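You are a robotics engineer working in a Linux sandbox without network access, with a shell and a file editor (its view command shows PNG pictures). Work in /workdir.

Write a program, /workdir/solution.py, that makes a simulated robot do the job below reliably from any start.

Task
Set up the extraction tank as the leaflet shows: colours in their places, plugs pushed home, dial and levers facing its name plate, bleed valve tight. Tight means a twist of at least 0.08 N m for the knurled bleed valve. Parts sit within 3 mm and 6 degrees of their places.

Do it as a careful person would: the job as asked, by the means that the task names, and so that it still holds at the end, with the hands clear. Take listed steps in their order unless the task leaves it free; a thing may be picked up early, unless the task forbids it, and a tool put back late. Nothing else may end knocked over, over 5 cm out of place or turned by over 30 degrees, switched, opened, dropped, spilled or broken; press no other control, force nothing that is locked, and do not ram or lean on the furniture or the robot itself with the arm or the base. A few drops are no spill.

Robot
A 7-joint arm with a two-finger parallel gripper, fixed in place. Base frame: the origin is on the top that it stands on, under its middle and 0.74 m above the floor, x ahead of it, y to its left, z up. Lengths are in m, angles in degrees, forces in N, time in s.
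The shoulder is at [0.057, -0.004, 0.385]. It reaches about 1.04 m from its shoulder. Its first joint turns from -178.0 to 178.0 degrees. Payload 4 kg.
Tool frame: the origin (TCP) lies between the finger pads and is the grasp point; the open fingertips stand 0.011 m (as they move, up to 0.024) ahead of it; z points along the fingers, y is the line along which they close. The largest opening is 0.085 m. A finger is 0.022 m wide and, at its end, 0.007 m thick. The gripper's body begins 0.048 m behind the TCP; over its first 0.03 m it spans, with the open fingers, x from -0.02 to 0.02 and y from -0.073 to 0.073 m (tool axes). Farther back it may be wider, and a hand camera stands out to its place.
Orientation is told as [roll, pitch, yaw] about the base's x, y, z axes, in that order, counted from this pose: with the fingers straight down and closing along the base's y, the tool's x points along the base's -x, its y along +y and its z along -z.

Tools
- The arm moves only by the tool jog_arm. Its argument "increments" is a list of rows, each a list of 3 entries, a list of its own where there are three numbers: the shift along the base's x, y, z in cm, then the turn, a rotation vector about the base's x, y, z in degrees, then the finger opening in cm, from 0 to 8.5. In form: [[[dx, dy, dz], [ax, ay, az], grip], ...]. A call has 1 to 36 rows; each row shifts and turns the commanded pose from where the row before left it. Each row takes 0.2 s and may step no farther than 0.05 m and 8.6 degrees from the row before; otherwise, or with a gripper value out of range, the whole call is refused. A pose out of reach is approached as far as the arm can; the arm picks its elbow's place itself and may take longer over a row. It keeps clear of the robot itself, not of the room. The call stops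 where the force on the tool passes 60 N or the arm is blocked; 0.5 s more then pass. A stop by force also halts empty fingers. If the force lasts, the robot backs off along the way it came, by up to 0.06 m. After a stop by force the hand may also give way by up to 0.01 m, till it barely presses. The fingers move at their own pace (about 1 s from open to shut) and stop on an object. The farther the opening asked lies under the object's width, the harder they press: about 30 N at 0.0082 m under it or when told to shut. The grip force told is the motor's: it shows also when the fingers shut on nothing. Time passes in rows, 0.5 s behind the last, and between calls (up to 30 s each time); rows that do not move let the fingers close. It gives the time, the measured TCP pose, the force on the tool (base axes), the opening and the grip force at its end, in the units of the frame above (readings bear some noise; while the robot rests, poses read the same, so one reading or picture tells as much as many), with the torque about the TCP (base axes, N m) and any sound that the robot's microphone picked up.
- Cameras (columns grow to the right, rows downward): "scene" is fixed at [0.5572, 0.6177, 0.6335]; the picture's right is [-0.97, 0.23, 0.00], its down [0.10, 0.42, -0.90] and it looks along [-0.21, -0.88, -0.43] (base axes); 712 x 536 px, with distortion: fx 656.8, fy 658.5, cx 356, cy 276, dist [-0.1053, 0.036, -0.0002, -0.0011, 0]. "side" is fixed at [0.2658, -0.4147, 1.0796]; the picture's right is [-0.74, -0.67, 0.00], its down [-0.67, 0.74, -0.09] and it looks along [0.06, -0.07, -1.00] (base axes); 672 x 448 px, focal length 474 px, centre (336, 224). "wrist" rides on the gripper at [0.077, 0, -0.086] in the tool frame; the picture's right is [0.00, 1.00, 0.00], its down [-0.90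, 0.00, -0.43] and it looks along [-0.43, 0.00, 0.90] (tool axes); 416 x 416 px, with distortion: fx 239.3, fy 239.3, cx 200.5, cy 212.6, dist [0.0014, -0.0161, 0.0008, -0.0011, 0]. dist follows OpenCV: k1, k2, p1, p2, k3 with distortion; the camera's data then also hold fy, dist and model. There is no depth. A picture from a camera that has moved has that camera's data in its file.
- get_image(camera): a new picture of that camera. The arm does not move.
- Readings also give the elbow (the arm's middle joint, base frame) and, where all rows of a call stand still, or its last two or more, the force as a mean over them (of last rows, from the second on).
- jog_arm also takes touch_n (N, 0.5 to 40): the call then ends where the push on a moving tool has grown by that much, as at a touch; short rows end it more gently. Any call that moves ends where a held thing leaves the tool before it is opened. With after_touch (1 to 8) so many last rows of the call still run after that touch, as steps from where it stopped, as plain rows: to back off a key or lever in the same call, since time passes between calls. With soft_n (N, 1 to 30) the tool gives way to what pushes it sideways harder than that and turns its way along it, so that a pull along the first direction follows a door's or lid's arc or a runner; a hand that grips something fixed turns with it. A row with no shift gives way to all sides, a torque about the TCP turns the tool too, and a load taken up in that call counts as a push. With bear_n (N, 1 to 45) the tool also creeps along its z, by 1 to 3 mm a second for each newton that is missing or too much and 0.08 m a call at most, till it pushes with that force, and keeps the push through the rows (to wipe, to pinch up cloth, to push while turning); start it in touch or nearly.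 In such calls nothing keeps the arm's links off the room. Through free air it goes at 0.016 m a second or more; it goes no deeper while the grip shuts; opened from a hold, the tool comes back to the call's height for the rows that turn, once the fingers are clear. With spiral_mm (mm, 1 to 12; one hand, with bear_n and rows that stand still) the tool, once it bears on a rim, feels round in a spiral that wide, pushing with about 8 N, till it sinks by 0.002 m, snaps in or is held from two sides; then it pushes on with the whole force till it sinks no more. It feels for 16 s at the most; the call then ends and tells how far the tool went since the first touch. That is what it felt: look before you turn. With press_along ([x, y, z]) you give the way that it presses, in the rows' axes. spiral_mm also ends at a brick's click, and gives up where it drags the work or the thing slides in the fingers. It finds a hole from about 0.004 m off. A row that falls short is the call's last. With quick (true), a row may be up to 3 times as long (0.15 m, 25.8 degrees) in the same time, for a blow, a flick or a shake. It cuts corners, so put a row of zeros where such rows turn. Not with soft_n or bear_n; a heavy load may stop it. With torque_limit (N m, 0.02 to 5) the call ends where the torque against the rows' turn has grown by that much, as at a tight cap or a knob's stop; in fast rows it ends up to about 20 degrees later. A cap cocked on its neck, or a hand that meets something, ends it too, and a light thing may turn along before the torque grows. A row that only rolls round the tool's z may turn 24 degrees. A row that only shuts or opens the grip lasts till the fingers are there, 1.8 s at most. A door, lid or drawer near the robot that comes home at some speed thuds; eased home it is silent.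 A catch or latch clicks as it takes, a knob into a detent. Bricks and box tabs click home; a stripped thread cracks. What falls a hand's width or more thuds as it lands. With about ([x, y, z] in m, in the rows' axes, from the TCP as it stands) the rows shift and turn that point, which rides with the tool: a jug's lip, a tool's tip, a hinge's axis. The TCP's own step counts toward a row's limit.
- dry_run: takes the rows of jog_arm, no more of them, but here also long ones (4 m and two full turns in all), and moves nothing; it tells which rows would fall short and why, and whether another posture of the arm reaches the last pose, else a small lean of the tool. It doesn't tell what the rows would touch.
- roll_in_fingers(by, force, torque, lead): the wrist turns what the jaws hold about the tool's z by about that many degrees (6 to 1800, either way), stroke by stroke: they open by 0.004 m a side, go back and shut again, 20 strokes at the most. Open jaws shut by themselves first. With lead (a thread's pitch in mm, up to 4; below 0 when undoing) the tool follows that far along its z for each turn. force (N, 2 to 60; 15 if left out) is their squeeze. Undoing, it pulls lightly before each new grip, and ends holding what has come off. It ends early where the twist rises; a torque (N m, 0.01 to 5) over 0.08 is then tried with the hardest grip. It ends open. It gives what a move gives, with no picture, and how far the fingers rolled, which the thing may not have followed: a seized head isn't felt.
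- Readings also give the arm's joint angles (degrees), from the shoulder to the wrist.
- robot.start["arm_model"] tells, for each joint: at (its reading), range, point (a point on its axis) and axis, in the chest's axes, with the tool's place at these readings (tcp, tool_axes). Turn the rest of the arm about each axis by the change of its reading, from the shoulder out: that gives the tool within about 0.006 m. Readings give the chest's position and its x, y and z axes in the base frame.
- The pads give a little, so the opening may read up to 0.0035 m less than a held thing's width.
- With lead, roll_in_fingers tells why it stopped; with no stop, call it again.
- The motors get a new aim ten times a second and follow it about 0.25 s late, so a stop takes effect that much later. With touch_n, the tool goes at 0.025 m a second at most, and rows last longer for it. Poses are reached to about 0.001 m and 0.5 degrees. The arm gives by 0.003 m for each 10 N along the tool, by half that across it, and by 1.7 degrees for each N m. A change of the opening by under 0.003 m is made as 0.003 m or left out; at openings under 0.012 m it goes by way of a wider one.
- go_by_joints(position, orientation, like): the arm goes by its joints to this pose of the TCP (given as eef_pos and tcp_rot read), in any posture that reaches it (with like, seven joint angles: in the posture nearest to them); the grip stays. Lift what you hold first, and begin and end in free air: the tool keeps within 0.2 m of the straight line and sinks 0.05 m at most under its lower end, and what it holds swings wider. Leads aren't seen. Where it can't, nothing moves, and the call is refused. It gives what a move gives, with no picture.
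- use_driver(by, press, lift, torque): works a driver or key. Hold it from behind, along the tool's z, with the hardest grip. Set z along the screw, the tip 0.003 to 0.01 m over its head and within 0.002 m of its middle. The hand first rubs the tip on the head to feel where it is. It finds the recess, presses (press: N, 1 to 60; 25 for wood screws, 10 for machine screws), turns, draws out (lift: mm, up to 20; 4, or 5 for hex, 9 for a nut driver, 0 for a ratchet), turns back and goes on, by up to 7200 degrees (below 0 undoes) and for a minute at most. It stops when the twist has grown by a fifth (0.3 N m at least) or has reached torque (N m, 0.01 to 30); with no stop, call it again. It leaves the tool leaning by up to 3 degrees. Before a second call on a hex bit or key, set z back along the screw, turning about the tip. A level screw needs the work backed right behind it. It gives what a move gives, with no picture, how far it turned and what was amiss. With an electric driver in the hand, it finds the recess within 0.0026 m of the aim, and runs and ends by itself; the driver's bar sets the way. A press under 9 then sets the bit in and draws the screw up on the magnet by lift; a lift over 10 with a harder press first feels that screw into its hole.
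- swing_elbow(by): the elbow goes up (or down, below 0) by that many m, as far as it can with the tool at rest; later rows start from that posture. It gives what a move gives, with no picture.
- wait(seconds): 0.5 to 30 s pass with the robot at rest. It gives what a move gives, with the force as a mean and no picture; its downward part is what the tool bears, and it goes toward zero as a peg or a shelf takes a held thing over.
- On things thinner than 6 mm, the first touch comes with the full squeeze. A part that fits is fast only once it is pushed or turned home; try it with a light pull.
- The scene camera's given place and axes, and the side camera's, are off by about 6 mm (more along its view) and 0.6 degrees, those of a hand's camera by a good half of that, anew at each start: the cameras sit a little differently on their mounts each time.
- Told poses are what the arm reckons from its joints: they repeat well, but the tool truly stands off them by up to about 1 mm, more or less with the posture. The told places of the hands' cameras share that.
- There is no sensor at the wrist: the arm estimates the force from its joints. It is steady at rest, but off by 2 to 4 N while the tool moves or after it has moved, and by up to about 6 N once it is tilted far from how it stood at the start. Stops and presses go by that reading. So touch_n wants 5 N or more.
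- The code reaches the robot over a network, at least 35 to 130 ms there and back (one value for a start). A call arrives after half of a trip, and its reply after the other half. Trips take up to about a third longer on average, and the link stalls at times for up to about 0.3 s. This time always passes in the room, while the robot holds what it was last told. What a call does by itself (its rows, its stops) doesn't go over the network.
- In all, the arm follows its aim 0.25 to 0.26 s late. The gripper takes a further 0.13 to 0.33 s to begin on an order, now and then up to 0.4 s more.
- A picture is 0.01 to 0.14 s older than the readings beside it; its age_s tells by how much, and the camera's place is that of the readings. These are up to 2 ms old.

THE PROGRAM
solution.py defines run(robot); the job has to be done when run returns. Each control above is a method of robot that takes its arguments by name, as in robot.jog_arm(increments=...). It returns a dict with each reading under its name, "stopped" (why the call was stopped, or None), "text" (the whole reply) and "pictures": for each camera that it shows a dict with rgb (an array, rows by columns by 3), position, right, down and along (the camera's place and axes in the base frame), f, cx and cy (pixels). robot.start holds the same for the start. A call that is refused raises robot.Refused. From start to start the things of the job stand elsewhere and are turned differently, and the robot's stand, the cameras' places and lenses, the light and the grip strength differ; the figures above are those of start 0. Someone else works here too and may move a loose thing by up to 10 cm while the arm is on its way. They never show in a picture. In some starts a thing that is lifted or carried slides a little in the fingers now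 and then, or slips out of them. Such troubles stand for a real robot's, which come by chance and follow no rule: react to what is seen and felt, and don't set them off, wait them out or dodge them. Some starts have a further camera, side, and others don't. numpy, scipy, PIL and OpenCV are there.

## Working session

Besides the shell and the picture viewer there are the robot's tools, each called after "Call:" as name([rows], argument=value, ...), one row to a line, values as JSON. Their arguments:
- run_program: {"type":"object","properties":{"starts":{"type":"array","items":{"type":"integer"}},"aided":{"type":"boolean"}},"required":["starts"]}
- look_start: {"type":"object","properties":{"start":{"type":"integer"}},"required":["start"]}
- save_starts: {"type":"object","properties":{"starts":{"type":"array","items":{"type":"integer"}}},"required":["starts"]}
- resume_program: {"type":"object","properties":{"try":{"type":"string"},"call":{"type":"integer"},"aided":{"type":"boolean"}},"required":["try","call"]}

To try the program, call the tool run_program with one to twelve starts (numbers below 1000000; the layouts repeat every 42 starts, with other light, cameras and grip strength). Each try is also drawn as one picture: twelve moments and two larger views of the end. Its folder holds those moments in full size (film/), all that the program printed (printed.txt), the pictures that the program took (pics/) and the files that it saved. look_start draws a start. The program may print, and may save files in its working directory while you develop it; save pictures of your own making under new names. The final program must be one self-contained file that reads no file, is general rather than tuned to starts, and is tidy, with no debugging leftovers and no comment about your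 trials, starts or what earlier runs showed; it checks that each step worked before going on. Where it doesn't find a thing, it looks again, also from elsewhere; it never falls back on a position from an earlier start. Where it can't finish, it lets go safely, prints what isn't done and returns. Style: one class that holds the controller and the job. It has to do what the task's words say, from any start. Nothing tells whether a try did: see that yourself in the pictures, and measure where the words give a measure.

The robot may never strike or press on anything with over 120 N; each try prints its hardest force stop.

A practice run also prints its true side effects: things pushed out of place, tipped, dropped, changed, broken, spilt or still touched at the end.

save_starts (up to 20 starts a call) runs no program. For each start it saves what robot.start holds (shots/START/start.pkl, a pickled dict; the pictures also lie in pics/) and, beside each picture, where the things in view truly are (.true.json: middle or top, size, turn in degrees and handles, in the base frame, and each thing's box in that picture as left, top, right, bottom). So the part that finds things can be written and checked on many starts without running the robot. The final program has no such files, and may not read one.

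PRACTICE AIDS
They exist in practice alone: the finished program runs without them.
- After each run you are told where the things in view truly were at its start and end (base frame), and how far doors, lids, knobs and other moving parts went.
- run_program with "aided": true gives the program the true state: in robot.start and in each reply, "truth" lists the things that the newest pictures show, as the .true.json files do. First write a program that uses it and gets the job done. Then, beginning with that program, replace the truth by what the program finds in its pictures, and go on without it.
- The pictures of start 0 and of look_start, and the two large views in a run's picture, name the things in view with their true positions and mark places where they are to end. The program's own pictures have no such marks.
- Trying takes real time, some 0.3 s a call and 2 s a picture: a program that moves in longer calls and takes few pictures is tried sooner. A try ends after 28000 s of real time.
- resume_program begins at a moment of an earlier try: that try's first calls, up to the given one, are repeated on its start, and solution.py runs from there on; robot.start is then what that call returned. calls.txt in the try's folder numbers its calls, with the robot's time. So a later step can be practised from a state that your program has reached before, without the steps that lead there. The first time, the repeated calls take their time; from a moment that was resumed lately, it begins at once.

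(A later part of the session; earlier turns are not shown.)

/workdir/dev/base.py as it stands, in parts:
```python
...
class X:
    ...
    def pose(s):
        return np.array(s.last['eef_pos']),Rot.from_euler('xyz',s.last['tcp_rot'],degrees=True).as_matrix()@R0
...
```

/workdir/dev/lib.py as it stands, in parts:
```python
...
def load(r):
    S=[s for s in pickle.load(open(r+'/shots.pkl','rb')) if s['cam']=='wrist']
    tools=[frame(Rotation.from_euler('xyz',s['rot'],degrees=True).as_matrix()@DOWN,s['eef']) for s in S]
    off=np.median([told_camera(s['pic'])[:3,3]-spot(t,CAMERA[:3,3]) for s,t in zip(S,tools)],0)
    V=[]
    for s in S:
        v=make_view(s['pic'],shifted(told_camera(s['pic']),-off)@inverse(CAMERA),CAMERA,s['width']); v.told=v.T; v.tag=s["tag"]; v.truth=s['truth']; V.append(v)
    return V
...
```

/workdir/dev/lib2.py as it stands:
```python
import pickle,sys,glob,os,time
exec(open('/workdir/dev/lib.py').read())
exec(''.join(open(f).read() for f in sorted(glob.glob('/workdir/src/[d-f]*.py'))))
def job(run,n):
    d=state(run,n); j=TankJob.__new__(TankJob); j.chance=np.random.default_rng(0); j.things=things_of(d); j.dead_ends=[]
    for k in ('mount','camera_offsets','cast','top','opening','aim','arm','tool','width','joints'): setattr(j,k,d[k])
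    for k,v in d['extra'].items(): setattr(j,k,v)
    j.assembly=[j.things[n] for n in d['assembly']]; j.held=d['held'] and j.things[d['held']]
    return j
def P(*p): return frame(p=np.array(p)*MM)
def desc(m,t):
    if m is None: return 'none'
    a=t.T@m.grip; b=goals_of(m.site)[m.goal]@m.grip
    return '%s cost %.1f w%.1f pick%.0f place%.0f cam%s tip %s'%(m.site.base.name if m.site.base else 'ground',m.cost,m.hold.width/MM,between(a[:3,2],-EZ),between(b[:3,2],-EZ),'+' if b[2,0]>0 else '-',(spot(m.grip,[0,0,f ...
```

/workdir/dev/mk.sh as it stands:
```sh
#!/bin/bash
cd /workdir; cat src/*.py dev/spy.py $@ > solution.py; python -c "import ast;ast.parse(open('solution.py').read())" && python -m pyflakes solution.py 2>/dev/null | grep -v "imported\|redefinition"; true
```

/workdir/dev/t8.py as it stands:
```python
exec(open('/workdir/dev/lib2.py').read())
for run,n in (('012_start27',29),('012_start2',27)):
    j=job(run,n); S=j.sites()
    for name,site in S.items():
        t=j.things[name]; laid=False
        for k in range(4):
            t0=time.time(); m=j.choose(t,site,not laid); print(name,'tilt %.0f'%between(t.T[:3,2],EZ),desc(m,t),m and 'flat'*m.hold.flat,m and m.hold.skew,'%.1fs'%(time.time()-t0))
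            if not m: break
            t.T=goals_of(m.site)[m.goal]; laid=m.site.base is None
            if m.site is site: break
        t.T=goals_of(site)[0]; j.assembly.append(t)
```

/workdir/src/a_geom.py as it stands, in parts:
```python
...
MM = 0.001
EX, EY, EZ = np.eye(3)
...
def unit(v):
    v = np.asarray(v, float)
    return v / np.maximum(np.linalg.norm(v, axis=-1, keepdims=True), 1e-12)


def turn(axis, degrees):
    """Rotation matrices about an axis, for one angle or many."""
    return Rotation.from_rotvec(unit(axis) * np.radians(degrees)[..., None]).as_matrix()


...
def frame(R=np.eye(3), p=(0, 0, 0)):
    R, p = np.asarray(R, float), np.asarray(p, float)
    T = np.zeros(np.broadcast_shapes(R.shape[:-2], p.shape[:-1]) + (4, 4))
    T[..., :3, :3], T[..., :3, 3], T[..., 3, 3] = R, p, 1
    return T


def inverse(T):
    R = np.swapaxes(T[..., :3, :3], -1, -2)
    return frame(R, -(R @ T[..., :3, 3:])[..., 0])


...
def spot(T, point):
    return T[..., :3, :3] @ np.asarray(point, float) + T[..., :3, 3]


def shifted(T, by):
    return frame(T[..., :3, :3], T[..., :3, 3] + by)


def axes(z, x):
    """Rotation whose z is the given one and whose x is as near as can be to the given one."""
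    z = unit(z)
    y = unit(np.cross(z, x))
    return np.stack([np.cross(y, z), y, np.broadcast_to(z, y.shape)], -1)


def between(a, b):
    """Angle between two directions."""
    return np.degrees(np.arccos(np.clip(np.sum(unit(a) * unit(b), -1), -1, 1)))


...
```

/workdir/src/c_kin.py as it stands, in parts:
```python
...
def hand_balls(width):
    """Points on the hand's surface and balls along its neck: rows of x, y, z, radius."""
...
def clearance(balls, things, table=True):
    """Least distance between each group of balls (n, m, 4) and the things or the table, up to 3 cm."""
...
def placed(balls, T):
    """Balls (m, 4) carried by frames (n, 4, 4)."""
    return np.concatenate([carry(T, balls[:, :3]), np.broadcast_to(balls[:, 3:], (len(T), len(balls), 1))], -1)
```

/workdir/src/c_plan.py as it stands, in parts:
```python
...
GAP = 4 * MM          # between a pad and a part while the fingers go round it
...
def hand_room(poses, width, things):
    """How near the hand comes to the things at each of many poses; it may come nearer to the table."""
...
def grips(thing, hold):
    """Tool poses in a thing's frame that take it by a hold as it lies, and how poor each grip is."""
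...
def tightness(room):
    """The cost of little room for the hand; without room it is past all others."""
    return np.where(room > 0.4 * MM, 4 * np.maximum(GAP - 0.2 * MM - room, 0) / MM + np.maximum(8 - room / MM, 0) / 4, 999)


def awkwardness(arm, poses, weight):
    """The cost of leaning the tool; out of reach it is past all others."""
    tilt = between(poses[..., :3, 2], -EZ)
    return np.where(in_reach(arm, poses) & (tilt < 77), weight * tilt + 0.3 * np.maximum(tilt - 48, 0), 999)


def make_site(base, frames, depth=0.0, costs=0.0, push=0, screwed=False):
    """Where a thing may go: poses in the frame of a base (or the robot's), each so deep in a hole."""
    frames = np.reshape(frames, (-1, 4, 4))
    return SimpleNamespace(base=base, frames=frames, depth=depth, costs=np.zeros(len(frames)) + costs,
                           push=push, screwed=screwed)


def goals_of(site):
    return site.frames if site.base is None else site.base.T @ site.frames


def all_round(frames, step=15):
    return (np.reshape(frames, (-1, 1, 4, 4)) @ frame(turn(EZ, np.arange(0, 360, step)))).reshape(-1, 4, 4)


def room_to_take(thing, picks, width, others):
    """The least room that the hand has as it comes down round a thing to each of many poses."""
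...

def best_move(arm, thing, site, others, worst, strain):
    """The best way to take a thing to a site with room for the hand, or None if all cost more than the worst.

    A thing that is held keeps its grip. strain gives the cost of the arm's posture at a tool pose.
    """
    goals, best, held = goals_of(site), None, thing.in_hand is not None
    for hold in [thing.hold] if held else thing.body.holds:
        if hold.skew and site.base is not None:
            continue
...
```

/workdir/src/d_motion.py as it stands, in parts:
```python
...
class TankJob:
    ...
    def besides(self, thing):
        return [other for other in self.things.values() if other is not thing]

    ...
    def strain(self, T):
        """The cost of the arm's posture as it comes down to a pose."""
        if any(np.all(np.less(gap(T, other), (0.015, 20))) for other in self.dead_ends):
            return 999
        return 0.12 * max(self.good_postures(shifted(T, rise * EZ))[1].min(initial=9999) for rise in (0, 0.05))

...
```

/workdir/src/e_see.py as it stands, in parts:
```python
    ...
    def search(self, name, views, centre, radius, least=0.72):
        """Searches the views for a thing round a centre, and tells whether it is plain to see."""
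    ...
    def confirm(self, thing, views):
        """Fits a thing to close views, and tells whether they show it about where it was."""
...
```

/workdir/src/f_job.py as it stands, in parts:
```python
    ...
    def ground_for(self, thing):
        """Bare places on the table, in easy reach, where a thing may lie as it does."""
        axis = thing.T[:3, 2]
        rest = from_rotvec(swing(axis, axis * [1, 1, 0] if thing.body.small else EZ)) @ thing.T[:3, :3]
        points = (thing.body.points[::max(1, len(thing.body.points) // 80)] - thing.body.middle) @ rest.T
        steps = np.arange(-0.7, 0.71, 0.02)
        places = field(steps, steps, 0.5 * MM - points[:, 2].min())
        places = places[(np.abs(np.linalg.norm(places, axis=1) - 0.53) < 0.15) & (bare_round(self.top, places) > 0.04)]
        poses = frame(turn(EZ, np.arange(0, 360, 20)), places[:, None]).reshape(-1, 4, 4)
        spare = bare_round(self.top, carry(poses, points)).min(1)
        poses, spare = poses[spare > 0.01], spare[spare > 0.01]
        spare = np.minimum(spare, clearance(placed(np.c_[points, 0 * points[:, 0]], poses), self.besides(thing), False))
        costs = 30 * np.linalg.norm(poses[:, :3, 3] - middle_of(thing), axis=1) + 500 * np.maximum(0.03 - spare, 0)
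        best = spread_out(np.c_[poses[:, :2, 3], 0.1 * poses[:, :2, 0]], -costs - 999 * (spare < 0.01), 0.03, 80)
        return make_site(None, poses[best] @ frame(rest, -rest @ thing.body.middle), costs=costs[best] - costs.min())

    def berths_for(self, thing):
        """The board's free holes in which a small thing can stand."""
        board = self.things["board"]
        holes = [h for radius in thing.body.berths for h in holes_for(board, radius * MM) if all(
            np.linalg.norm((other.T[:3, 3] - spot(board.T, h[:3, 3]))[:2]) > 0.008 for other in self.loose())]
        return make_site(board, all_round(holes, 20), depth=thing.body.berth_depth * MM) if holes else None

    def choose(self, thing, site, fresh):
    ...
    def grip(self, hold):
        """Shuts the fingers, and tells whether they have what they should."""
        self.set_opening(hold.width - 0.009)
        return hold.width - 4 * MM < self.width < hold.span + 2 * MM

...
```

```bash
cd /workdir; python - <<'E'
p='src/f_job.py'; s=open(p).read()
s=s.replace('''        return make_site(None, poses[best] @ frame(rest, -rest @ thing.body.middle), costs=costs[best] - costs.min())
''','''        poses, costs = poses[best] @ frame(rest, -rest @ thing.body.middle), costs[best]
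        for k, T in enumerate(poses):
            axis = T[:3, 2]
            ahead = unit(-EZ - axis * thing.body.small)
            picks = frame(axes(ahead, np.array([axis, -axis]) if thing.body.small else np.array([T[:3, 0], -T[:3, 0]])),
                          spot(T, thing.body.middle) + 0.01 * EZ)
            room = clearance(placed(hand_balls(0.05), picks), self.besides(thing), False)
            costs[k] += min(min(2 * self.strain(pick) + 1000 * max(0.02 - r, 0), 30) for pick, r in zip(picks, room))
        return make_site(None, poses, costs=costs - costs.min(initial=999))
''')
s=s.replace('''        return make_site(board, all_round(holes, 20), depth=thing.body.berth_depth * MM) if holes else None
''','''        frames = all_round(holes, 20)
        return make_site(board, np.r_[frames, shifted(frames, 5 * MM * EZ)], thing.body.berth_depth * MM,
                         np.repeat([0, 3], len(frames))) if holes else None
''')
open(p,'w').write(s)
E
OMP_NUM_THREADS=1 python dev/t8.py | grep "stopcock\|gauge\|rack tilt\|blue car"
```

```text
rack tilt 0 ground cost 10.7 w32.0 pick30 place30 cam- tip [-1.5 -0.  14.4]  0 1.5s
rack tilt 0 tank cost 10.1 w32.0 pick0 place0 cam+ tip [-4.  -0.  23.5]  0 1.3s
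gauge tilt 1 lid cost 2.3 w19.8 pick1 place0 cam+ tip [-0.  0. 44.]  0 0.1s
stopcock 1 tilt 91 ground cost 34.8 w35.0 pick30 place30 cam- tip [-1.1  3.7 17.5]  0 1.7s
stopcock 1 tilt 90 lid cost 47.3 w26.0 pick45 place45 cam+ tip [ 1.5 -5.4 19.8] flat 0 0.8s
stopcock 2 tilt 0 lid cost 5.0 w14.9 pick0 place0 cam+ tip [ 0.  -0.  14.5]  0 0.1s
stopcock 3 tilt 67 ground cost 27.3 w14.9 pick20 place18 cam- tip [-1.7 -1.  25.2]  0 1.5s
stopcock 3 tilt 90 lid cost 51.5 w14.9 pick45 place45 cam+ tip [-0.1 -0.  30.7]  0 0.6s
blue cartridge tilt 93 lid cost 27.1 w18.6 pick33 place64 cam+ tip [-2.2 -2.8 30.7]  0 2.2s
rack tilt 1 ground cost 13.0 w32.0 pick41 place40 cam+ tip [ 8.5 -0.  19.1]  0 1.2s
rack tilt 0 tank cost 10.5 w32.0 pick0 place0 cam- tip [ 4.  -0.  23.5]  0 1.8s
gauge tilt 97 board cost 33.2 w41.4 pick46 place52 cam+ tip [ 0.   2.  41.7]  0 0.5s
gauge tilt 0 lid cost 4.8 w19.8 pick0 place0 cam- tip [-0. -0. 44.]  0 0.0s
stopcock 1 tilt 90 ground cost 39.8 w35.0 pick0 place0 cam+ tip [ 0.8  2.8 17.5]  0 1.6s
stopcock 1 tilt 90 board cost 44.9 w26.4 pick30 place60 cam- tip [-2.1 -5.8 23.5]  0 0.9s
stopcock 1 tilt 0 lid cost 4.0 w14.9 pick0 place0 cam+ tip [-0.   0.  14.5]  0 0.1s
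stopcock 2 tilt 90 ground cost 8.2 w26.0 pick0 place0 cam+ tip [-6.2 -7.7 25.3] flat 0 1.1s
stopcock 2 tilt 90 lid cost 46.1 w14.9 pick33 place60 cam- tip [ 1.   0.5 26. ]  0 0.4s
stopcock 3 tilt 1 lid cost 3.6 w14.9 pick1 place0 cam- tip [ 0.  -0.  14.5]  0 0.1s
blue cartridge tilt 89 lid cost 16.1 w18.6 pick45 place44 cam+ tip [-0.2 -1.9 33.6]  0 0.6s
```

```bash
cd /workdir; python - <<'E'
p='src/c_plan.py'; s=open(p).read()
i=s.index('def best_move(')
s=s[:i]+'''def promising(totals, worst, test):
    """Pairs of a grip and a goal with their costs, sampled so as to avoid grips and goals that test badly."""
    totals, doubts, found = totals.copy(), np.random.default_rng(0).uniform(0, 3, totals.shape), []
    for _ in range(5):
        first = np.argsort(totals + doubts, axis=None)[:50]
        i, j = np.unravel_index(first[totals.flat[first] < worst], totals.shape)
        if len(i):
            costs = test(i, j)
            found += zip(totals[i, j] + costs, i, j)
            totals[i, j] = 999
            for row in np.unique(i):
                doubts[row] += min(costs[i == row].min(), 10) / 2
            for column in np.unique(j):
                doubts[:, column] += min(costs[j == column].min(), 10) / 4
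    return sorted(found)


def best_move(arm, thing, site, others, worst, strain):
    """The best way to take a thing to a site with room for the hand, or None if all cost more than the worst.

    A thing that is held keeps its grip. strain gives the cost of the arm's posture at a tool pose.
    """
    goals, best, held = goals_of(site), None, thing.in_hand is not None
    for hold in [thing.hold] if held else thing.body.holds:
        if hold.skew and site.base is not None:
            continue
        poses, costs = (inverse(thing.in_hand)[None], np.zeros(1)) if held else grips(thing, hold)
        costs = costs + awkwardness(arm, thing.T @ poses, 0.05)
        if site.screwed:
            costs[between(poses[:, :3, 2], -EZ) + np.linalg.norm(poses[:, :2, 3], axis=1) / MM > 1 + 4 * held] = 999
        keep = np.argsort(costs)[:min(np.sum(costs < worst), 300000 // len(goals))]
        poses, picks = poses[keep], thing.T @ poses[keep]
        settled = frame(turn(EZ, -hold.skew * (not held))) @ poses
        places = goals @ settled[:, None]
        turned = 3 - np.einsum("nmij,nij->nm", places[..., :3, :3], picks[:, :3, :3])
        pairs = costs[keep, None] + site.costs + awkwardness(arm, places, 0.15) + 0.7 * turned
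        order, strains = np.argsort(pairs.min(1, initial=999))[:2400], {}
        for chunk in np.split(order, np.arange(40, len(order), 40)):
            chunk = chunk[pairs[chunk].min(1, initial=999) < worst - 3]
            if not len(chunk):
                break
            totals = pairs[chunk]
            if not held:
                totals += tightness(room_to_take(thing, picks[chunk], hold.span, others))[:, None]
            for cost, i, j in promising(totals, worst - 1, lambda i, j: tightness(
                    hand_room(places[chunk[i], j], hold.width + GAP, others))):
                i = chunk[i]
                if cost < worst - 1 and i not in strains:
                    strains[i] = 0 if held else strain(picks[i])
                if cost + strains.get(i, 999) < worst - 1:
                    cost += strains[i] + strain(places[i, j])
                    if cost < worst:
                        best = SimpleNamespace(hold=hold, grip=poses[i], settled=settled[i], site=site, goal=j, cost=cost)
                        worst = cost
    return best
'''
open(p,'w').write(s)
p='src/f_job.py'; s=open(p).read()
s=s.replace('''        frames = all_round(holes, 20)
        return make_site(board, np.r_[frames, shifted(frames, 5 * MM * EZ)], thing.body.berth_depth * MM,
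                         np.repeat([0, 3], len(frames))) if holes else None
''','''        return make_site(board, shifted(all_round(holes, 20), 4 * MM * EZ), (thing.body.berth_depth - 4) * MM) if holes else None
''')
open(p,'w').write(s)
E
OMP_NUM_THREADS=1 python dev/t8.py | grep "stopcock\|gauge\|rack tilt\|blue car"
```

```text
rack tilt 0 ground cost 10.7 w32.0 pick30 place30 cam+ tip [-1.5 -0.  14.4]  0 1.4s
rack tilt 0 tank cost 10.1 w32.0 pick0 place0 cam+ tip [-4.  -0.  23.5]  0 1.2s
gauge tilt 1 lid cost 2.3 w19.8 pick1 place0 cam+ tip [-0.  0. 44.]  0 0.1s
stopcock 1 tilt 91 ground cost 35.1 w35.0 pick30 place30 cam- tip [-1.1  3.7 17.5]  0 1.5s
stopcock 1 tilt 90 board cost 29.9 w26.0 pick45 place45 cam+ tip [ 1.5 -5.4 19.8] flat 0 0.4s
stopcock 1 tilt 0 lid cost 2.6 w14.9 pick0 place0 cam- tip [-0.   0.  14.5]  0 0.1s
stopcock 2 tilt 0 lid cost 5.0 w14.9 pick0 place0 cam+ tip [ 0.  -0.  14.5]  0 0.1s
stopcock 3 tilt 67 board cost 41.8 w14.9 pick14 place66 cam+ tip [-3.1 -1.9 27.9]  0 1.2s
stopcock 3 tilt 0 lid cost 7.1 w14.9 pick15 place15 cam- tip [-0.3  1.  17.6]  0 0.3s
blue cartridge tilt 93 lid cost 27.1 w18.6 pick33 place64 cam+ tip [-2.2 -2.8 30.7]  0 1.1s
rack tilt 1 ground cost 13.0 w32.0 pick41 place40 cam+ tip [ 8.5 -0.  19.1]  0 1.2s
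rack tilt 0 tank cost 10.5 w32.0 pick0 place0 cam- tip [ 4.  -0.  23.5]  0 1.9s
gauge tilt 97 board cost 33.2 w41.4 pick46 place52 cam+ tip [ 0.   2.  41.7]  0 0.6s
gauge tilt 0 lid cost 4.8 w19.8 pick0 place0 cam- tip [ 0. -0. 44.]  0 0.0s
stopcock 1 tilt 90 ground cost 40.0 w35.0 pick0 place0 cam+ tip [ 0.8  2.8 17.5]  0 1.5s
stopcock 1 tilt 90 board cost 30.7 w26.4 pick45 place45 cam+ tip [ 0.2 -5.9 16.6]  0 0.3s
stopcock 1 tilt 0 lid cost 2.6 w14.9 pick0 place0 cam+ tip [-0.   0.  14.5]  0 0.0s
stopcock 2 tilt 90 board cost 30.2 w26.0 pick45 place45 cam- tip [ 1.  -5.6 16.3] flat 0 0.8s
stopcock 2 tilt 0 lid cost 4.1 w14.9 pick0 place0 cam- tip [ 0.  -0.  14.5]  0 0.1s
stopcock 3 tilt 1 lid cost 3.6 w14.9 pick1 place0 cam- tip [ 0.  -0.  14.5]  0 0.0s
blue cartridge tilt 89 lid cost 13.4 w18.6 pick45 place44 cam+ tip [-0.2 -1.4 27.1]  0 0.6s
```

```bash
cd /workdir; dev/mk.sh; cat > dev/sh.sh <<'E'
#!/bin/bash
# short log
grep -v "^    [0-9]* [0-9]*s jog_ [^a-z]*p \|confirm.* [23] True\|^SNAP.*lower\|take True\|put True\|touch=10\|  search.*False" runs/$1/log.txt | sed 's/ M \[[^]]*\]//; s/mF: \[[^]]*\]//; s/jog_//; s/  */ /g; s/stopped: .*//' | cut -c1-${2:-150}
E
chmod +x dev/sh.sh
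```

```text
(no output)
```

Call:
run_program(starts=[27,2], aided=true)

```text
start 27: the program ran to its end; ended at 1622 s after 647 calls; force stops 0; side effects: ex column1 is still touched; picture: runs/013_start27/film.png
truly, at the start (base frame, m): extraction tank middle [0.599, 0.251, 0.036], turned -175.0 degrees; white tube rack middle [0.835, 0.38, 0.021], turned 178.0 degrees; teal tank lid middle [0.893, 0.267, 0.021], turned 177.0 degrees; red collection tube middle [0.273, 0.176, 0.025], turned -104.0 degrees; yellow collection tube middle [0.36, 0.155, 0.025], turned 94.0 degrees; blue collection tube middle [0.275, 0.24, 0.025], turned -41.0 degrees; vacuum gauge middle [0.41, 0.39, 0.043], turned -180.0 degrees; knurled bleed valve middle [0.33, 0.39, 0.024], turned 180.0 degrees; white stopcock middle [0.275, 0.4, 0.008], turned 141.0 degrees; red sorbent cartridge middle [0.338, 0.247, 0.046], turned 94.0 degrees; white stopcock middle [0.37, 0.324, 0.029], turned 0.0 degrees; yellow sorbent cartridge middle [0.42, 0.277, 0.047], turned 180.0 degrees; white stopcock middle [0.265, 0.298, 0.006], turned 161.0 degrees; blue sorbent cartridge middle [0.407, 0.168, 0.013], turned -56.0 degrees; cartridge board middle [0.37, 0.305, 0.012], turned -180.0 degrees
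truly, at the end (base frame, m): extraction tank middle [0.554, 0.284, 0.036], turned -161.0 degrees; white tube rack middle [0.555, 0.283, 0.025], turned -161.0 degrees; teal tank lid middle [0.6, 0.167, 0.05], turned -174.0 degrees; red collection tube middle [0.599, 0.298, 0.039], turned -94.0 degrees; yellow collection tube middle [0.555, 0.283, 0.039], turned 110.0 degrees; blue collection tube middle [0.511, 0.268, 0.039], turned -80.0 degrees; vacuum gauge middle [0.669, 0.14, 0.013], turned -174.0 degrees; knurled bleed valve middle [0.536, 0.143, 0.015], turned 12.0 degrees; white stopcock middle [0.556, 0.138, 0.053], turned -174.0 degrees; red sorbent cartridge middle [0.652, 0.105, 0.036], turned 179.0 degrees; white stopcock middle [0.602, 0.143, 0.053], turned -174.0 degrees; yellow sorbent cartridge middle [0.138, 0.37, 0.258], turned 154.0 degrees; white stopcock middle [0.648, 0.147, 0.052], turned -174.0 degrees; blue sorbent cartridge middle [0.407, 0.168, 0.014], turned -56.0 degrees; cartridge board middle [0.37, 0.305, 0.012], turned -180.0 degrees
in install
    self.locate(move.site.base.name)
    ~~~~~~~~~~~^^^^^^^^^^^^^^^^^^^^^
  File "solution.py", line 1767, in g
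    r=f(j,*a,**k)
  File "solution.py", line 1502, in locate
    self.hunt(name)
    ~~~~~~~~~^^^^^^
  File "solution.py", line 1767, in g
    r=f(j,*a,**k)
  File "solution.py", line 1486, in hunt
    raise Stuck(f"can't find the {name}")
<run_path>.Stuck: can't find the lid

start 2: the program ran to its end; ended at 156 s after 35 calls; force stops 0; side effects: none; picture: runs/013_start2/film.png
truly, at the start (base frame, m): extraction tank middle [0.585, 0.349, 0.036], turned 91.0 degrees; white tube rack middle [0.831, 0.437, 0.021], turned -178.0 degrees; teal tank lid middle [0.814, 0.29, 0.021], turned 1.0 degrees; red collection tube middle [0.374, 0.209, 0.025], turned -39.0 degrees; yellow collection tube middle [0.214, 0.207, 0.025], turned -128.0 degrees; blue collection tube middle [0.306, 0.225, 0.025], turned -5.0 degrees; vacuum gauge middle [0.373, 0.486, 0.014], turned -117.0 degrees; knurled bleed valve middle [0.28, 0.44, 0.024], turned 180.0 degrees; white stopcock middle [0.37, 0.374, 0.029], turned 0.0 degrees; red sorbent cartridge middle [0.278, 0.297, 0.046], turned -52.0 degrees; white stopcock middle [0.261, 0.491, 0.006], turned -153.0 degrees; yellow sorbent cartridge middle [0.37, 0.327, 0.047], turned 180.0 degrees; white stopcock middle [0.22, 0.286, 0.008], turned -137.0 degrees; blue sorbent cartridge middle [0.202, 0.409, 0.01], turned -155.0 degrees; leaflet middle [0.501, -0.037, 0.133], turned 165.0 degrees
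truly, at the end (base frame, m): extraction tank middle [0.555, 0.434, 0.036], turned 90.0 degrees; white tube rack middle [0.831, 0.437, 0.021], turned -178.0 degrees; teal tank lid middle [0.814, 0.29, 0.021], turned 1.0 degrees; red collection tube middle [0.374, 0.209, 0.025], turned -39.0 degrees; yellow collection tube middle [0.214, 0.207, 0.025], turned -128.0 degrees; blue collection tube middle [0.306, 0.225, 0.025], turned -5.0 degrees; vacuum gauge middle [0.373, 0.486, 0.014], turned -117.0 degrees; knurled bleed valve middle [0.28, 0.44, 0.024], turned 180.0 degrees; white stopcock middle [0.37, 0.374, 0.029], turned 0.0 degrees; red sorbent cartridge middle [0.278, 0.297, 0.046], turned -52.0 degrees; white stopcock middle [0.261, 0.491, 0.006], turned -153.0 degrees; yellow sorbent cartridge middle [0.37, 0.327, 0.047], turned 180.0 degrees; white stopcock middle [0.22, 0.286, 0.008], turned -137.0 degrees; blue sorbent cartridge middle [0.202, 0.409, 0.01], turned -155.0 degrees; lid board middle [0.776, 0.335, 0.003], turned -173.0 degrees; cartridge board middle [0.32, 0.355, 0.012], turned -180.0 degrees
cent call last):
  File "solution.py", line 1801, in guarded
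    try: f()
         ~^^
  File "solution.py", line 1717, in work
    self.survey()
    ~~~~~~~~~~~^^
  File "solution.py", line 1406, in survey
    self.find_name_plate()
    ~~~~~~~~~~~~~~~~~~~~^^
  File "solution.py", line 1454, in find_name_plate
    raise Stuck("can't see the name plate")
<run_path>.Stuck: can't see the name plate
```

```bash
cd /workdir; dev/sh.sh 013_start27 135 | sed -n '17,$p' | grep -v "SNAP\|^ load.*slid \[[-0. ]*\]" | head -130
```

```text
 search 21 stopcock 3 6 True 1.07 err [-1.4 0.1 0.6] tilt 67/70 yaw 142.1/141.0
 confirm 27 tank 1 True 1.24 err [-0.6 0.1 -0. ] tilt 0/0 yaw 5.3/-175.0
 confirm 29 tank 1 True 1.26 err [-0.3 0.2 0. ] tilt 0/0 yaw 5.3/-175.0
 choose rack -> ground cost 11.2 w32.0 pick30 place30 cam- tip [ 1.5 -0. 14.4]
 load 42 0.57 slid [-0.1 -0. 0. ] [-0. 0.1 -0. ] err [ 0.3 -0.1 -0.4] tilt 0/0 yaw -1.5/178.0
 load 46 0.17 slid [ 0.2 -0. -0.1] [-0. -0. -0.] err [-0.1 0.3 5.9] tilt 0/1 yaw -21.6/158.0
 goal [650.8 103.7 36.2]
 48 177s [ 0. 0. -8.] touch=8 p [651.2 104.1 41.5] F [1.9 1.4 0. ] w31.8 g24 stop 4: TOUCH
 choose rack -> tank cost 10.2 w32.0 pick0 place0 cam+ tip [-4. -0. 23.5]
 load 69 0.85 slid [ 0.1 -0. -0. ] [ 0. -0.1 0. ] err [ 0.2 0.8 -0.2] tilt 0/0 yaw 5.1/-175.0
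 touch_up tank [ 0. -0.] sup 0.60 err [-0.3 0.2 0. ] tilt 0/0 yaw -174.7/-175.0
 goal [594.1 250.9 56.8]
 71 230s [ 0. 0. -70.] touch=8 p [594.7 251.2 56.3] F [-0.5 0.2 2.4] w31.8 g25 
 choose red tube -> rack cost 8.2 w18.0 pick0 place0 cam+ tip [ 0. -0. 31.5]
 load 93 0.66 slid [-0.1 0. -0. ] [0. 0. 0.] err [-0.6 -0.3 -0.6] tilt 0/0 yaw -7.1/-104.0
 load 97 0.72 slid [-0.1 -0. 0. ] [ 0. -0. 0.] err [-0.9 -0.1 -0.3] tilt 0/0 yaw -10.0/-107.0
 touch_up rack [-0. -0.1] sup 0.60 err [-0.3 0. 0. ] tilt 0/0 yaw -175.0/-175.0
 goal [644.4 255.1 68.9]
 99 278s [ 0. 0. -35.] touch=8 p [644.3 255.2 69.3] F [-0.5 -1.7 3.2] w17.8 g20 
 choose yellow tube -> rack cost 5.4 w18.0 pick0 place0 cam+ tip [-0. 0. 31.5]
 load 121 0.82 slid [0.2 0.1 0.1] [ 0. -0.2 0. ] err [ 0.1 -0.2 1.3] tilt 1/0 yaw -13.1/94.0
 touch_up rack [-0.1 -0.1] sup 0.72 err [-0.1 0.1 0. ] tilt 0/0 yaw -175.0/-175.0
 goal [599.4 251. 69.3]
 127 338s [ 0. 0. -35.] touch=8 p [599.8 250.9 70.6] F [-1.6 -0.3 4.4] w17.8 g20 
 choose blue tube -> rack cost 5.9 w18.0 pick0 place0 cam+ tip [-0. 0. 31.5]
 load 150 0.67 slid [-0. 0. 0.1] [ 0. -0.1 0. ] err [-0.3 0. 0.6] tilt 0/0 yaw -98.8/-41.0
 load 153 0.20 slid [1. 0. 2.3] [ 0.1 -2.4 0.1] err [10.1 -8.1 -8.4] tilt 2/59 yaw -99.9/-9.0
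 touch_up rack [1.3 0.3] sup 0.49 err [0.1 0.7 0. ] tilt 0/0 yaw -175.2/-175.0
 goal [552.8 249.3 71. ]
 155 391s [ 0. 0. -35.] touch=8 p [553.4 250.6 80.4] F [0.4 0.9 0.9] w17.8 g22 stop 17: TOUCH
 156 408s [0 0 0] bear_=10 spira=3 p [555.8 257.4 70.7] F [-4.6 3.8 8.3] w17.5 g22 went: [0.0022, 0.0067, -0.0091]
 search 165 blue tube 2 True 0.54 err [ 7.2 -13.6 -6.2] tilt 77/29 yaw -160.5/-53.0
 confirm 165 blue tube 2 False 0.54 err [ 11.7 -14.1 -2.4] tilt 3/29 yaw -102.6/-53.0
 HUNT blue tube
 search 178 blue tube 2 True 0.72 err [-3.4 -1. 1.1] tilt 35/29 yaw 61.0/-53.0
 choose blue tube -> rack cost 10.4 w18.0 pick13 place30 cam+ tip [-3.9 -3.9 37. ]
 load 191 0.59 slid [-6.6 0. 5.6] [-0. -5.4 -0. ] err [-3.8 7. -5.5] tilt 35/29 yaw 57.9/-53.0
 load 194 0.66 slid [0.1 0. 0. ] [0. 0. 0.] err [ 1.1 3.4 -8.4] tilt 0/6 yaw 19.8/-95.0
 touch_up rack [ 0.2 -0.8] sup 0.77 err [0.3 0.9 0. ] tilt 0/0 yaw -175.2/-175.0
 goal [557.7 253.8 78.4]
 196 487s [ 0. 0. -35.] touch=8 p [557.1 254.3 96.6] F [-0.3 -1.5 2.2] w17.8 g24 stop 12: TOUCH
 197 497s [0 0 0] bear_=10 spira=3 p [558.2 255.8 70.9] F [ 0.3 -0.9 2.3] w17.8 g23 went: [0.0006, 0.0015, -0.0252] stop 4: SANK
 search 207 blue tube 2 True 0.69 err [-0.8 -0.7 -0.6] tilt 4/0 yaw -169.7/-93.0
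 choose lid -> tank cost 22.3 w26.0 pick25 place25 cam- tip [23.6 0. 22.1]
 load 222 0.64 slid [ 0.8 -0.1 -0.1] [ 0. -0. -0.1] err [ 0.1 0.4 -0.3] tilt 0/0 yaw 177.2/177.0
 load 225 0.73 slid [-0.1 -0. 0.1] [-0. 0. 0.] err [ 0.3 0.6 -0.4] tilt 0/0 yaw -175.1/-175.0
 touch_up tank [0.1 1.2] sup 0.72 err [-0.5 0.8 0. ] tilt 0/0 yaw -175.1/-175.0
 goal [565.9 249. 108.8]
 227 576s [ 0. 0. -16.] touch=8 p [566.6 249.2 109.3] F [2.4 0.9 1.6] w25.9 g24 
 search 239 gauge 2 True 0.85 err [-0.3 0.9 -0.8] tilt 0/0 yaw -179.9/-180.0
 choose gauge -> lid cost 2.3 w19.8 pick0 place0 cam+ tip [ 0. -0. 44.]
 load 248 0.68 slid [ 0.9 -0. -2. ] [-0. -1. 0.4] err [0.3 0.1 1.7] tilt 1/0 yaw 179.3/179.0
 touch_up lid [-0.6 -0.1] sup 0.69 err [-1. 0.8 -1. ] tilt 0/0 yaw -175.1/-175.0
 goal [667. 224.5 150.3]
 253 652s [ 0. 0. -18.5] touch=8 p [667.8 224.6 153.5] F [-1.4 0.2 5.9] w19.9 g25 
 254 668s [0 0 0] bear_=32 spira=3 p [668.7 222.6 153.4] F [0.5 0.8 5.4] w19.9 g25 went: [0.0011, -0.0019, -0.0002]
 load 256 0.69 slid [-0.1 -0.1 -0.1] [-0. 0. -0.1] err [0.7 0.7 0.7] tilt 0/0 yaw -175.0/-175.0
 put False
 choose gauge -> lid cost 2.0 w19.8 pick32 place1 cam+ tip [ 1. -0. 42.1]
 load 262 0.57 slid [-0.8 0.3 2.7] [ 0.4 -1.3 -0.3] err [1.8 0.1 2.2] tilt 1/2 yaw -174.9/-175.0
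 touch_up lid [-0.7 -0.4] sup 0.66 err [-0.1 0.4 -1. ] tilt 0/0 yaw -175.1/-175.0
 goal [665.9 223.5 152.9]
 264 690s [ 0. 0. -18.5] touch=8 p [665.7 223.7 166.7] F [-0.6 -1.8 -0.4] w19.9 g24 stop 5: TOUCH
 265 694s [0 0 0] bear_=32 spira=3 p [667.8 223.7 155.3] F [ 0.7 -1. 0.4] w19.9 g25 went: [0.002, -0.0001, -0.0114] heard: snap stop 4:
 search 273 gauge 2 True 0.85 err [-0.3 1.3 -0.2] tilt 3/0 yaw -174.3/-175.0
 choose valve -> lid cost 8.4 w25.4 pick3 place0 cam- tip [ 0. 0. 15.5]
 load 286 0.67 slid [-2.1 -0. 2.1] [ 0.1 -1.1 0.1] err [-0.8 -2.5 -2.6] tilt 4/0 yaw 179.0/-180.0
 touch_up lid [0.2 0.1] sup 0.71 err [-0.2 1. -1. ] tilt 0/0 yaw -174.9/-175.0
 goal [537.2 213.9 124.6]
 290 742s [ 0. 0. -19.] touch=8 p [537.4 214.1 133.5] F [ 0.3 -0.3 -0.3] w25.9 g26 stop 9: TOUCH
 291 808s roll by=1800 force=15 torqu=0.12 lead=1 p [536.1 213.4 131.5] F [1.8 0.1 0.6] w38.8 g0 fingers rolled: 980.0 strokes: 6
 choose stopcock 1 -> ground cost 33.0 w35.0 pick0 place0 cam- tip [ 1. 0.3 17.5]
 take False
 choose stopcock 1 -> ground cost 32.6 w35.0 pick30 place30 cam- tip [-1.1 3.8 17.5]
 load 329 0.71 slid [-0. 0.1 -0. ] [-0.1 0. 0.1] err [-0.1 -0.2 0.6] tilt 90/88 yaw 159.8/169.0
 load 331 0.73 slid [ 0.6 -0.1 -0.8] [-0.4 1.4 1.8] err [-0.3 0.6 0.8] tilt 89/87 yaw 104.3/110.0
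 goal [ 40.2 381.5 27.2]
 333 892s [ 0. 0. -8.] touch=8 p [ 39.8 380.9 27. ] F [ 0.9 -2. 5.3] w35.3 g26 
 choose stopcock 1 flat -> board cost 32.0 w26.0 pick45 place45 cam+ tip [ 2.2 -5.2 19.8]
 load 351 0.73 slid [-0.1 0.1 -0. ] [ 0. -0. 0.] err [-1.3 -0.3 0.5] tilt 91/90 yaw 100.7/102.0
 touch_up board [-0.4 0.2] sup 0.66 err [-0.4 0.2 -0.1] tilt 0/0 yaw -179.9/-180.0
 goal [417.2 347.8 51.9]
 357 941s [ 0. 0. -15.] touch=8 p [416.6 348. 49.6] F [ 2.2 -0.1 2.3] w25.9 g25 
 search 365 yellow cartridge 2 True 0.27 err [-21.4 26.5 25.5] tilt 47/108 yaw 111.6/-81.0
 confirm 365 yellow cartridge 2 False 0.27 err [-44. 11.1 24.8] tilt 0/108 yaw 178.6/-81.0
 choose stopcock 1 -> lid cost 6.8 w14.9 pick15 place15 cam- tip [-1.1 4. 18. ]
 load 374 0.61 slid [-0.1 -0. -0. ] [-0. -0. -0.1] err [-1. 0.5 -1.2] tilt 1/1 yaw 100.5/100.0
 load 377 0.57 slid [-2.5 -0.1 3.5] [ 0.2 0.1 -0.5] err [ 1.1 -3.3 -3.7] tilt 0/1 yaw -175.3/-176.0
 touch_up lid [-0.7 -0.3] sup 0.68 err [-0.7 0.2 -1. ] tilt 0/0 yaw -175.6/-176.0
 goal [643.4 260.1 129.4]
 379 978s [ 0. 0. -17.] touch=8 p [644.3 260.2 135.6] F [ 1.4 -0.2 1.1] w14.3 g21 stop 9: TOUCH
 380 983s [0 0 0] bear_=32 spira=3 p [644.2 258. 120.3] F [ 1.1 -0.4 0.3] w14.3 g21 went: [0.0003, -0.0022, -0.0153] heard: snap stop 4
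 search 389 stopcock 1 2 True 1.13 err [ 0.1 1.2 -0.2] tilt 1/0 yaw -176.0/-176.0
 search 395 yellow cartridge 2 True 0.58 err [-6.7 -0.7 4.1] tilt 86/108 yaw 135.1/-81.0
 confirm 395 yellow cartridge 2 False 0.58 err [-44. 11.1 24.8] tilt 0/108 yaw 178.6/-81.0
 choose stopcock 2 -> lid cost 5.0 w14.9 pick1 place0 cam+ tip [ 0. 0. 14.5]
 load 407 0.62 slid [-0.1 -0. -0. ] [0. 0. 0.] err [-0.2 0.6 0.1] tilt 0/1 yaw -175.5/-176.0
 touch_up lid [-0. 0.2] sup 0.62 err [-0.7 1. -1. ] tilt 0/0 yaw -175.5/-176.0
 goal [599.2 251.5 124.1]
 409 1032s [ 0. 0. -17.] touch=8 p [599.1 251.3 132.3] F [0. 0.3 2.2] w14.3 g21 stop 8: TOUCH
 410 1038s [0 0 0] bear_=32 spira=3 p [599.1 251.4 118.5] F [-1.2 -0.5 2.3] w14.3 g21 went: [0.0, 0.0001, -0.0133] heard: snap stop 4: 
 search 419 stopcock 2 2 True 1.13 err [-0.1 0.6 -0.5] tilt 0/0 yaw -175.2/-176.0
 choose stopcock 3 -> ground cost 34.6 w14.9 pick33 place18 cam- tip [-0.8 -0.7 18.2]
 load 432 0.55 slid [-0.3 0.3 0.2] [-0. -1.2 0.2] err [0.8 0.8 0.6] tilt 69/69 yaw 143.0/136.0
 435 1110s go_b posit=[np.float64(0.050846028420804004), np.float64(0.3945437690087893), np.float64(0.09049138386612815)] orien=[np.flo
 search 443 stopcock 3 2 True 0.86 err [-8.1 -5.4 8.7] tilt 92/90 yaw -68.0/-69.0
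 choose stopcock 3 -> board cost 31.7 w14.9 pick47 place47 cam- tip [ 0.7 -1.4 22.2]
 search 445 stopcock 3 3 True 1.25 err [-0.7 -0.2 0.9] tilt 89/90 yaw -72.3/-69.0
 take False
 choose stopcock 3 flat -> board cost 34.2 w26.0 pick45 place45 cam- tip [-1.7 -5.2 19.8]
 TRAVEL FAILED
 take False
 choose stopcock 3 flat -> board cost 33.7 w26.0 pick45 place45 cam+ tip [-1.2 -5.4 19.8]
 TRAVEL FAILED
 take False
 choose stopcock 3 flat -> board cost 39.3 w26.0 pick15 place75 cam+ tip [ 3.4 -6.9 20.7]
 load 468 0.69 slid [0.2 0. 0.2] [-0. -0. 0.] err [ 0.6 -0.6 0.7] tilt 90/90 yaw -69.2/-69.0
 load 471 0.68 slid [0.1 0. 0.1] [0. 0. 0.] err [ 0.1 -0. -0.2] tilt 0/0 yaw -20.0/-22.0
 touch_up board [-0.3 -0.5] sup 0.72 err [-0.7 -0.4 -0.1] tilt 0/0 yaw -179.9/-180.0
 goal [302.2 336.2 41.3]
 473 1208s [ 0. 0. -15.] touch=8 p [301.7 336.3 38.6] F [2.4 2.2 1.9] w25.9 g25 
 choose stopcock 3 -> lid cost 4.8 w14.9 pick0 place0 cam+ tip [-0. 0. 14.5]
 load 490 0.62 slid [ 0.1 0. -1.1] [ 0. -1.4 0.9] err [-0.1 0.1 0.3] tilt 2/0 yaw -24.0/-23.0
 touch_up lid [0.1 0.3] sup 0.57 err [ 0.2 1.1 -1. ] tilt 0/0 yaw -175.2/-175.0
 goal [554.5 248.6 123.1]
 495 1247s [ 0. 0. -17.] touch=8 p [554.6 248.8 131.3] F [ 0.1 -0.6 3.3] w14.3 g23 stop 7: TOUCH
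 496 1254s [0 0 0] bear_=32 spira=3 p [553.6 248.2 118.7] F [-1.4 -0.4 3.2] w14.3 g24 went: [-0.0009, -0.0006, -0.0119] heard: snap sto
 search 510 red cartridge 2 True 0.56 err [-8.7 -7.1 16.2] tilt 57/88 yaw 17.5/-140.0
 confirm 510 red cartridge 2 False 0.56 err [-36. -42.6 16.4] tilt 8/88 yaw -13.4/-140.0
 HUNT red cartridge
```

View /workdir/runs/013_start27/film.png

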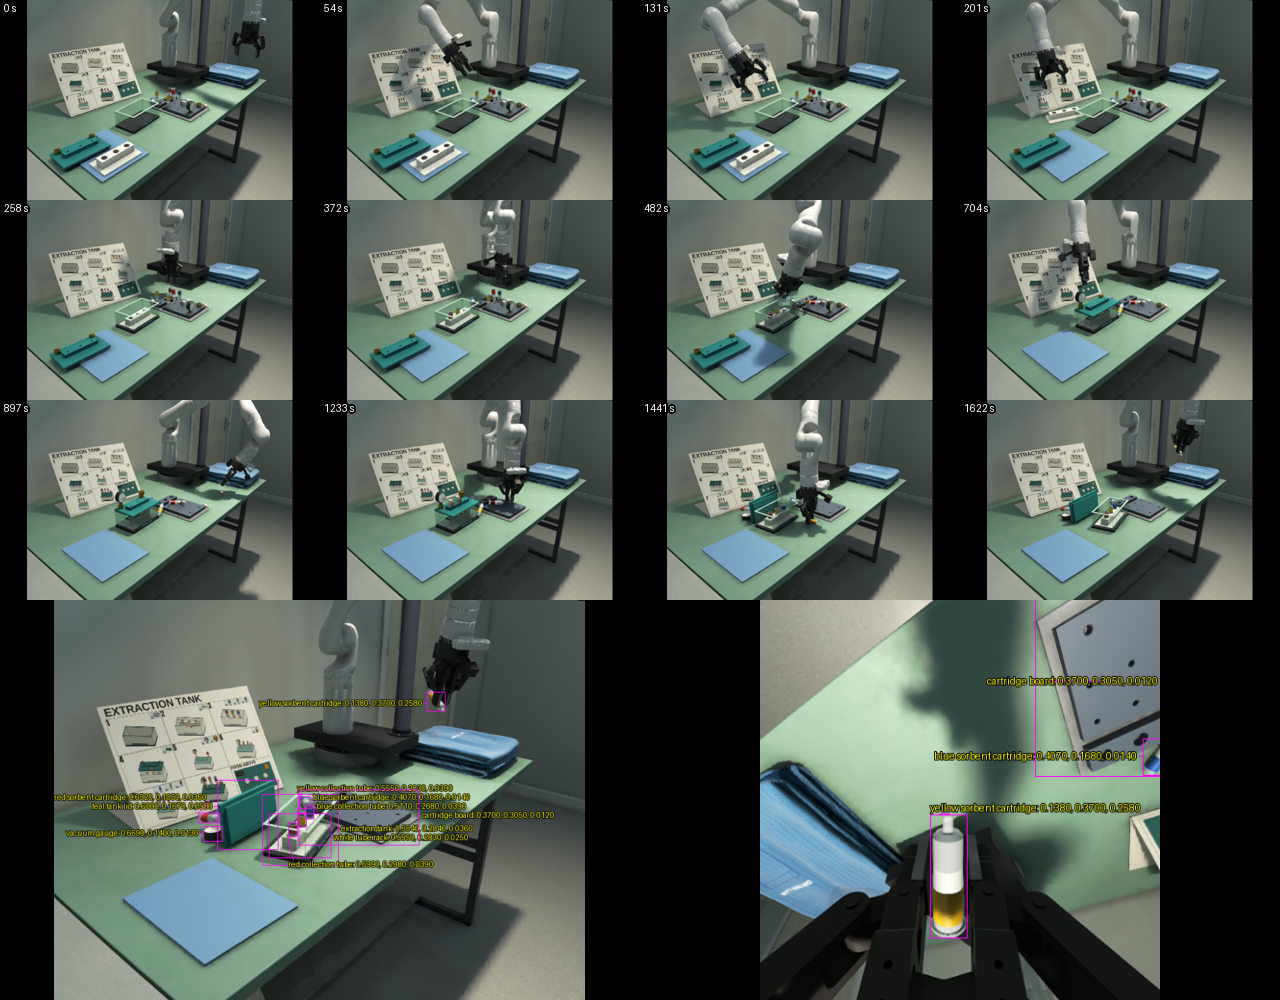

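```bash
cd /workdir; L=runs/013_start27/log.txt; tail -1 $L; ls -la --time-style=full-iso runs/013_start27/v/0003.pkl runs/013_start27/v/s06*.pkl runs/013_start27/film.png | cut -c30-; cat > dev/moves.py <<'E'
import pickle,sys,glob,numpy as np
run=sys.argv[1]; last={}
for f in sorted(glob.glob('/workdir/runs/%s/v/[0-9]*.pkl'%run)):
    d=pickle.load(open(f,'rb')); n=int(f[-8:-4]); held=d['state']['held']
    for t in d['truth'] or []:
        k=t['name']
        if 'stopcock' in k: continue
        c=np.array(t['centre'])
        if k in last and (np.linalg.norm(c-last[k][1])>0.0035 or abs(t['tilt']-last[k][2])>8) and not any(h and h.split()[-1] in k and (len(h.split())==1 or h.split()[0] in k) for h in last[k][3]+[held]):
            print(last[k][0],'->',n,k,(last[k][1]*1000).round(),last[k][2],'->',(c*1000).round(),t['tilt'])
        last[k]=(n,c,t['tilt'],[])
    for k in last: last[k][3].append(held)
E
python dev/moves.py 013_start27; awk '$1>=146 && $1<=153 && /^    /' $L | cut -c1-150; sed -n '150,153p' runs/013_start27/calls.txt; dev/sh.sh 013_start27 160 | sed -n '/HUNT red cartridge/,$p' | grep -v "SNAP\|^ load.*slid \[[-0. ]*\]" | head -30
```

```text
SNAP 646 end cpu 146
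888 1970-01-01 00:00:00.000000000 +0000 runs/013_start27/film.png
313 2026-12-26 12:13:32.209482067 +0000 runs/013_start27/v/0003.pkl
440 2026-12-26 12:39:27.235299700 +0000 runs/013_start27/v/s0604.pkl
494 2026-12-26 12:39:53.097421039 +0000 runs/013_start27/v/s0609.pkl
466 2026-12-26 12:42:09.779700382 +0000 runs/013_start27/v/s0646.pkl
150 -> 153 red sorbent cartridge [338. 247.  46.] 8 -> [374. 290.  30.] 88
150 -> 153 yellow sorbent cartridge [420. 277.  47.] 0 -> [437. 283.  46.] 35
241 -> 248 yellow sorbent cartridge [438. 283.  45.] 35 -> [464. 266.  22.] 108
563 -> 566 teal tank lid [601. 251.  80.] 0 -> [600. 167.  50.] 96
563 -> 566 vacuum gauge [669. 224. 118.] 0 -> [669. 140.  13.] 96
563 -> 566 knurled bleed valve [538. 213. 100.] 0 -> [536. 143.  15.] 96
563 -> 566 red sorbent cartridge [646. 257. 148.] 2 -> [652. 105.  36.] 104
586 -> 589 extraction tank [600. 249.  36.] 0 -> [561. 283.  36.] 0
586 -> 589 white tube rack [600. 247.  25.] 0 -> [561. 282.  25.] 0
586 -> 589 red collection tube [646. 253.  39.] 0 -> [606. 296.  39.] 0
586 -> 589 yellow collection tube [601. 247.  39.] 0 -> [562. 282.  39.] 0
586 -> 589 blue collection tube [554. 242.  39.] 0 -> [517. 267.  39.] 0
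589 -> 593 extraction tank [561. 283.  36.] 0 -> [554. 284.  36.] 0
589 -> 593 white tube rack [561. 282.  25.] 0 -> [555. 283.  25.] 0
589 -> 593 red collection tube [606. 296.  39.] 0 -> [599. 298.  39.] 0
589 -> 593 yellow collection tube [562. 282.  39.] 0 -> [555. 283.  39.] 0
589 -> 593 blue collection tube [517. 267.  39.] 0 -> [511. 268.  39.] 0
589 -> 593 yellow sorbent cartridge [516. 358.  10.] 88 -> [514. 361.  10.] 88
    146 377s jog_ [ -0.   -0.1 -15. ] touch=10 p [274.9 240.   56.2] F [-0.8 -1.1  1. ] M [  4. -12.   5.] w26.2 g0 
    147 378s jog_ [0. 0. 0.]  p [274.8 239.8  56.1] F [-0.6 -1.   1. ] M [ 5. -8.  5.] w17.8 g22 mF: [-0.61, -1.08, 0.99]
    148 380s jog_ [ 0.   0.1 12. ]  p [274.9 239.9  68.2] F [ 0.2  0.4 -1.3] M [-18.  12.  -7.] w17.8 g22 
    149 381s jog_ [ 0.   0.1 23. ]  p [275.  240.7  91.8] F [-0.6 -0.6  0.8] M [-10. -11. -11.] w17.8 g22 
150 381.1 s get_image
151 383.3 s go_by_joints
152 385.3 s go_by_joints
153 385.4 s get_image
 HUNT red cartridge
 search 514 red cartridge 2 True 0.98 err [0.9 0.2 1.1] tilt 88/88 yaw 41.5/-140.0
 search 519 yellow cartridge 2 True 0.46 err [-7.1 -3.6 11.2] tilt 3/108 yaw 109.5/-82.0
 confirm 519 yellow cartridge 2 False 0.46 err [-45. 12.1 24.8] tilt 0/108 yaw 178.6/-82.0
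 choose red cartridge -> lid cost 28.4 w18.6 pick15 place73 cam- tip [-0.2 -1.9 23.9]
 load 529 0.69 slid [ 0. 0.1 -0. ] [ 0. 0. -0.1] err [-0. -0.5 -0.2] tilt 88/88 yaw 41.3/-139.0
 load 532 0.56 slid [ 0.1 0. -0. ] [ 0. 0. -0.] err [0.2 0.2 0.6] tilt 0/1 yaw 49.8/-151.0
 touch_up lid [-0.2 -0.8] sup 0.46 err [-0.3 -0.3 -1. ] tilt 0/0 yaw -175.0/-175.0
 goal [631.6 269.8 141.7]
 534 1350s [ 0. 0. -17.] touch=8 p [631.7 270.3 146.4] F [0.1 0.3 3.4] w17.8 g24 stop 9: TOUCH
 535 1358s [0 0 0] bear_=32 spira=3 p [630.6 272.7 136.5] F [1.3 2.1 4.4] w17.8 g24 went: [-0.0013, 0.0023, -0.01] heard: snap stop 4: SANK
 search 545 red cartridge 2 True 1.05 err [-0. 0.3 0.1] tilt 3/2 yaw -176.5/-151.0
 search 553 yellow cartridge 2 True 0.47 err [ 5.3 5.9 11.4] tilt 10/108 yaw -176.0/-82.0
 confirm 553 yellow cartridge 2 False 0.47 err [-45. 12.1 24.8] tilt 0/108 yaw 178.6/-82.0
 HUNT yellow cartridge
 search 557 yellow cartridge 2 True 1.02 err [0.2 1.1 0.4] tilt 108/108 yaw 109.4/-82.0
 choose yellow cartridge -> ground cost 3.7 w18.6 pick15 place3 cam+ tip [-1.5 -6.8 36.8]
 load 573 0.70 slid [ 0.1 -0.1 0. ] [ 0. -0. -0.] err [-0.4 0.5 -0.4] tilt 108/108 yaw 109.5/-82.0
 load 578 0.72 slid [0.2 0.1 0. ] [-0. -0.2 0. ] err [-0.4 1.2 0.2] tilt 90/90 yaw -166.8/13.0
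 goal [520. 360. 28.8]
 580 1440s [ 0. 0. -8.] touch=8 p [519.9 359.9 28.4] F [-1.5 -3.1 4. ] w18.5 g24 
 choose yellow cartridge -> lid cost 12.7 w18.6 pick45 place43 cam- tip [-0.3 -1.6 28.6]
 load 600 0.54 slid [-2.4 0.2 -3. ] [ 0.1 -0.7 -0. ] err [-0.7 0.5 0.6] tilt 87/88 yaw -164.6/15.0
 load 604 0.60 slid [ 0.4 -0.2 -0.1] [-0.1 2.3 0.4] err [ 0.1 -0.3 0.8] tilt 3/2 yaw -175.2/3.0
 touch_up lid [-0.2 0. ] sup 0.08 err [ 0.4 84.8 29. ] tilt 0/96 yaw -175.1/-174.0
 goal [599. 237.1 153.5]
 606 1491s [ 0. 0. -17.] touch=8 p [598.7 237.5 151.6] F [1.6 0.8 0. ] w17.8 g23 
 607 1502s [0 0 0] bear_=32 spira=3 p [594.5 248.4 93.7] F [0.2 1.2 0.5] w17.8 g23 went: [-0.0047, 0.0112, -0.0212] stop 4: SANK
 put False
 confirm 614 lid 2 False 0.15 err [ 0.4 84.8 29. ] tilt 0/96 yaw -175.1/-174.0
```

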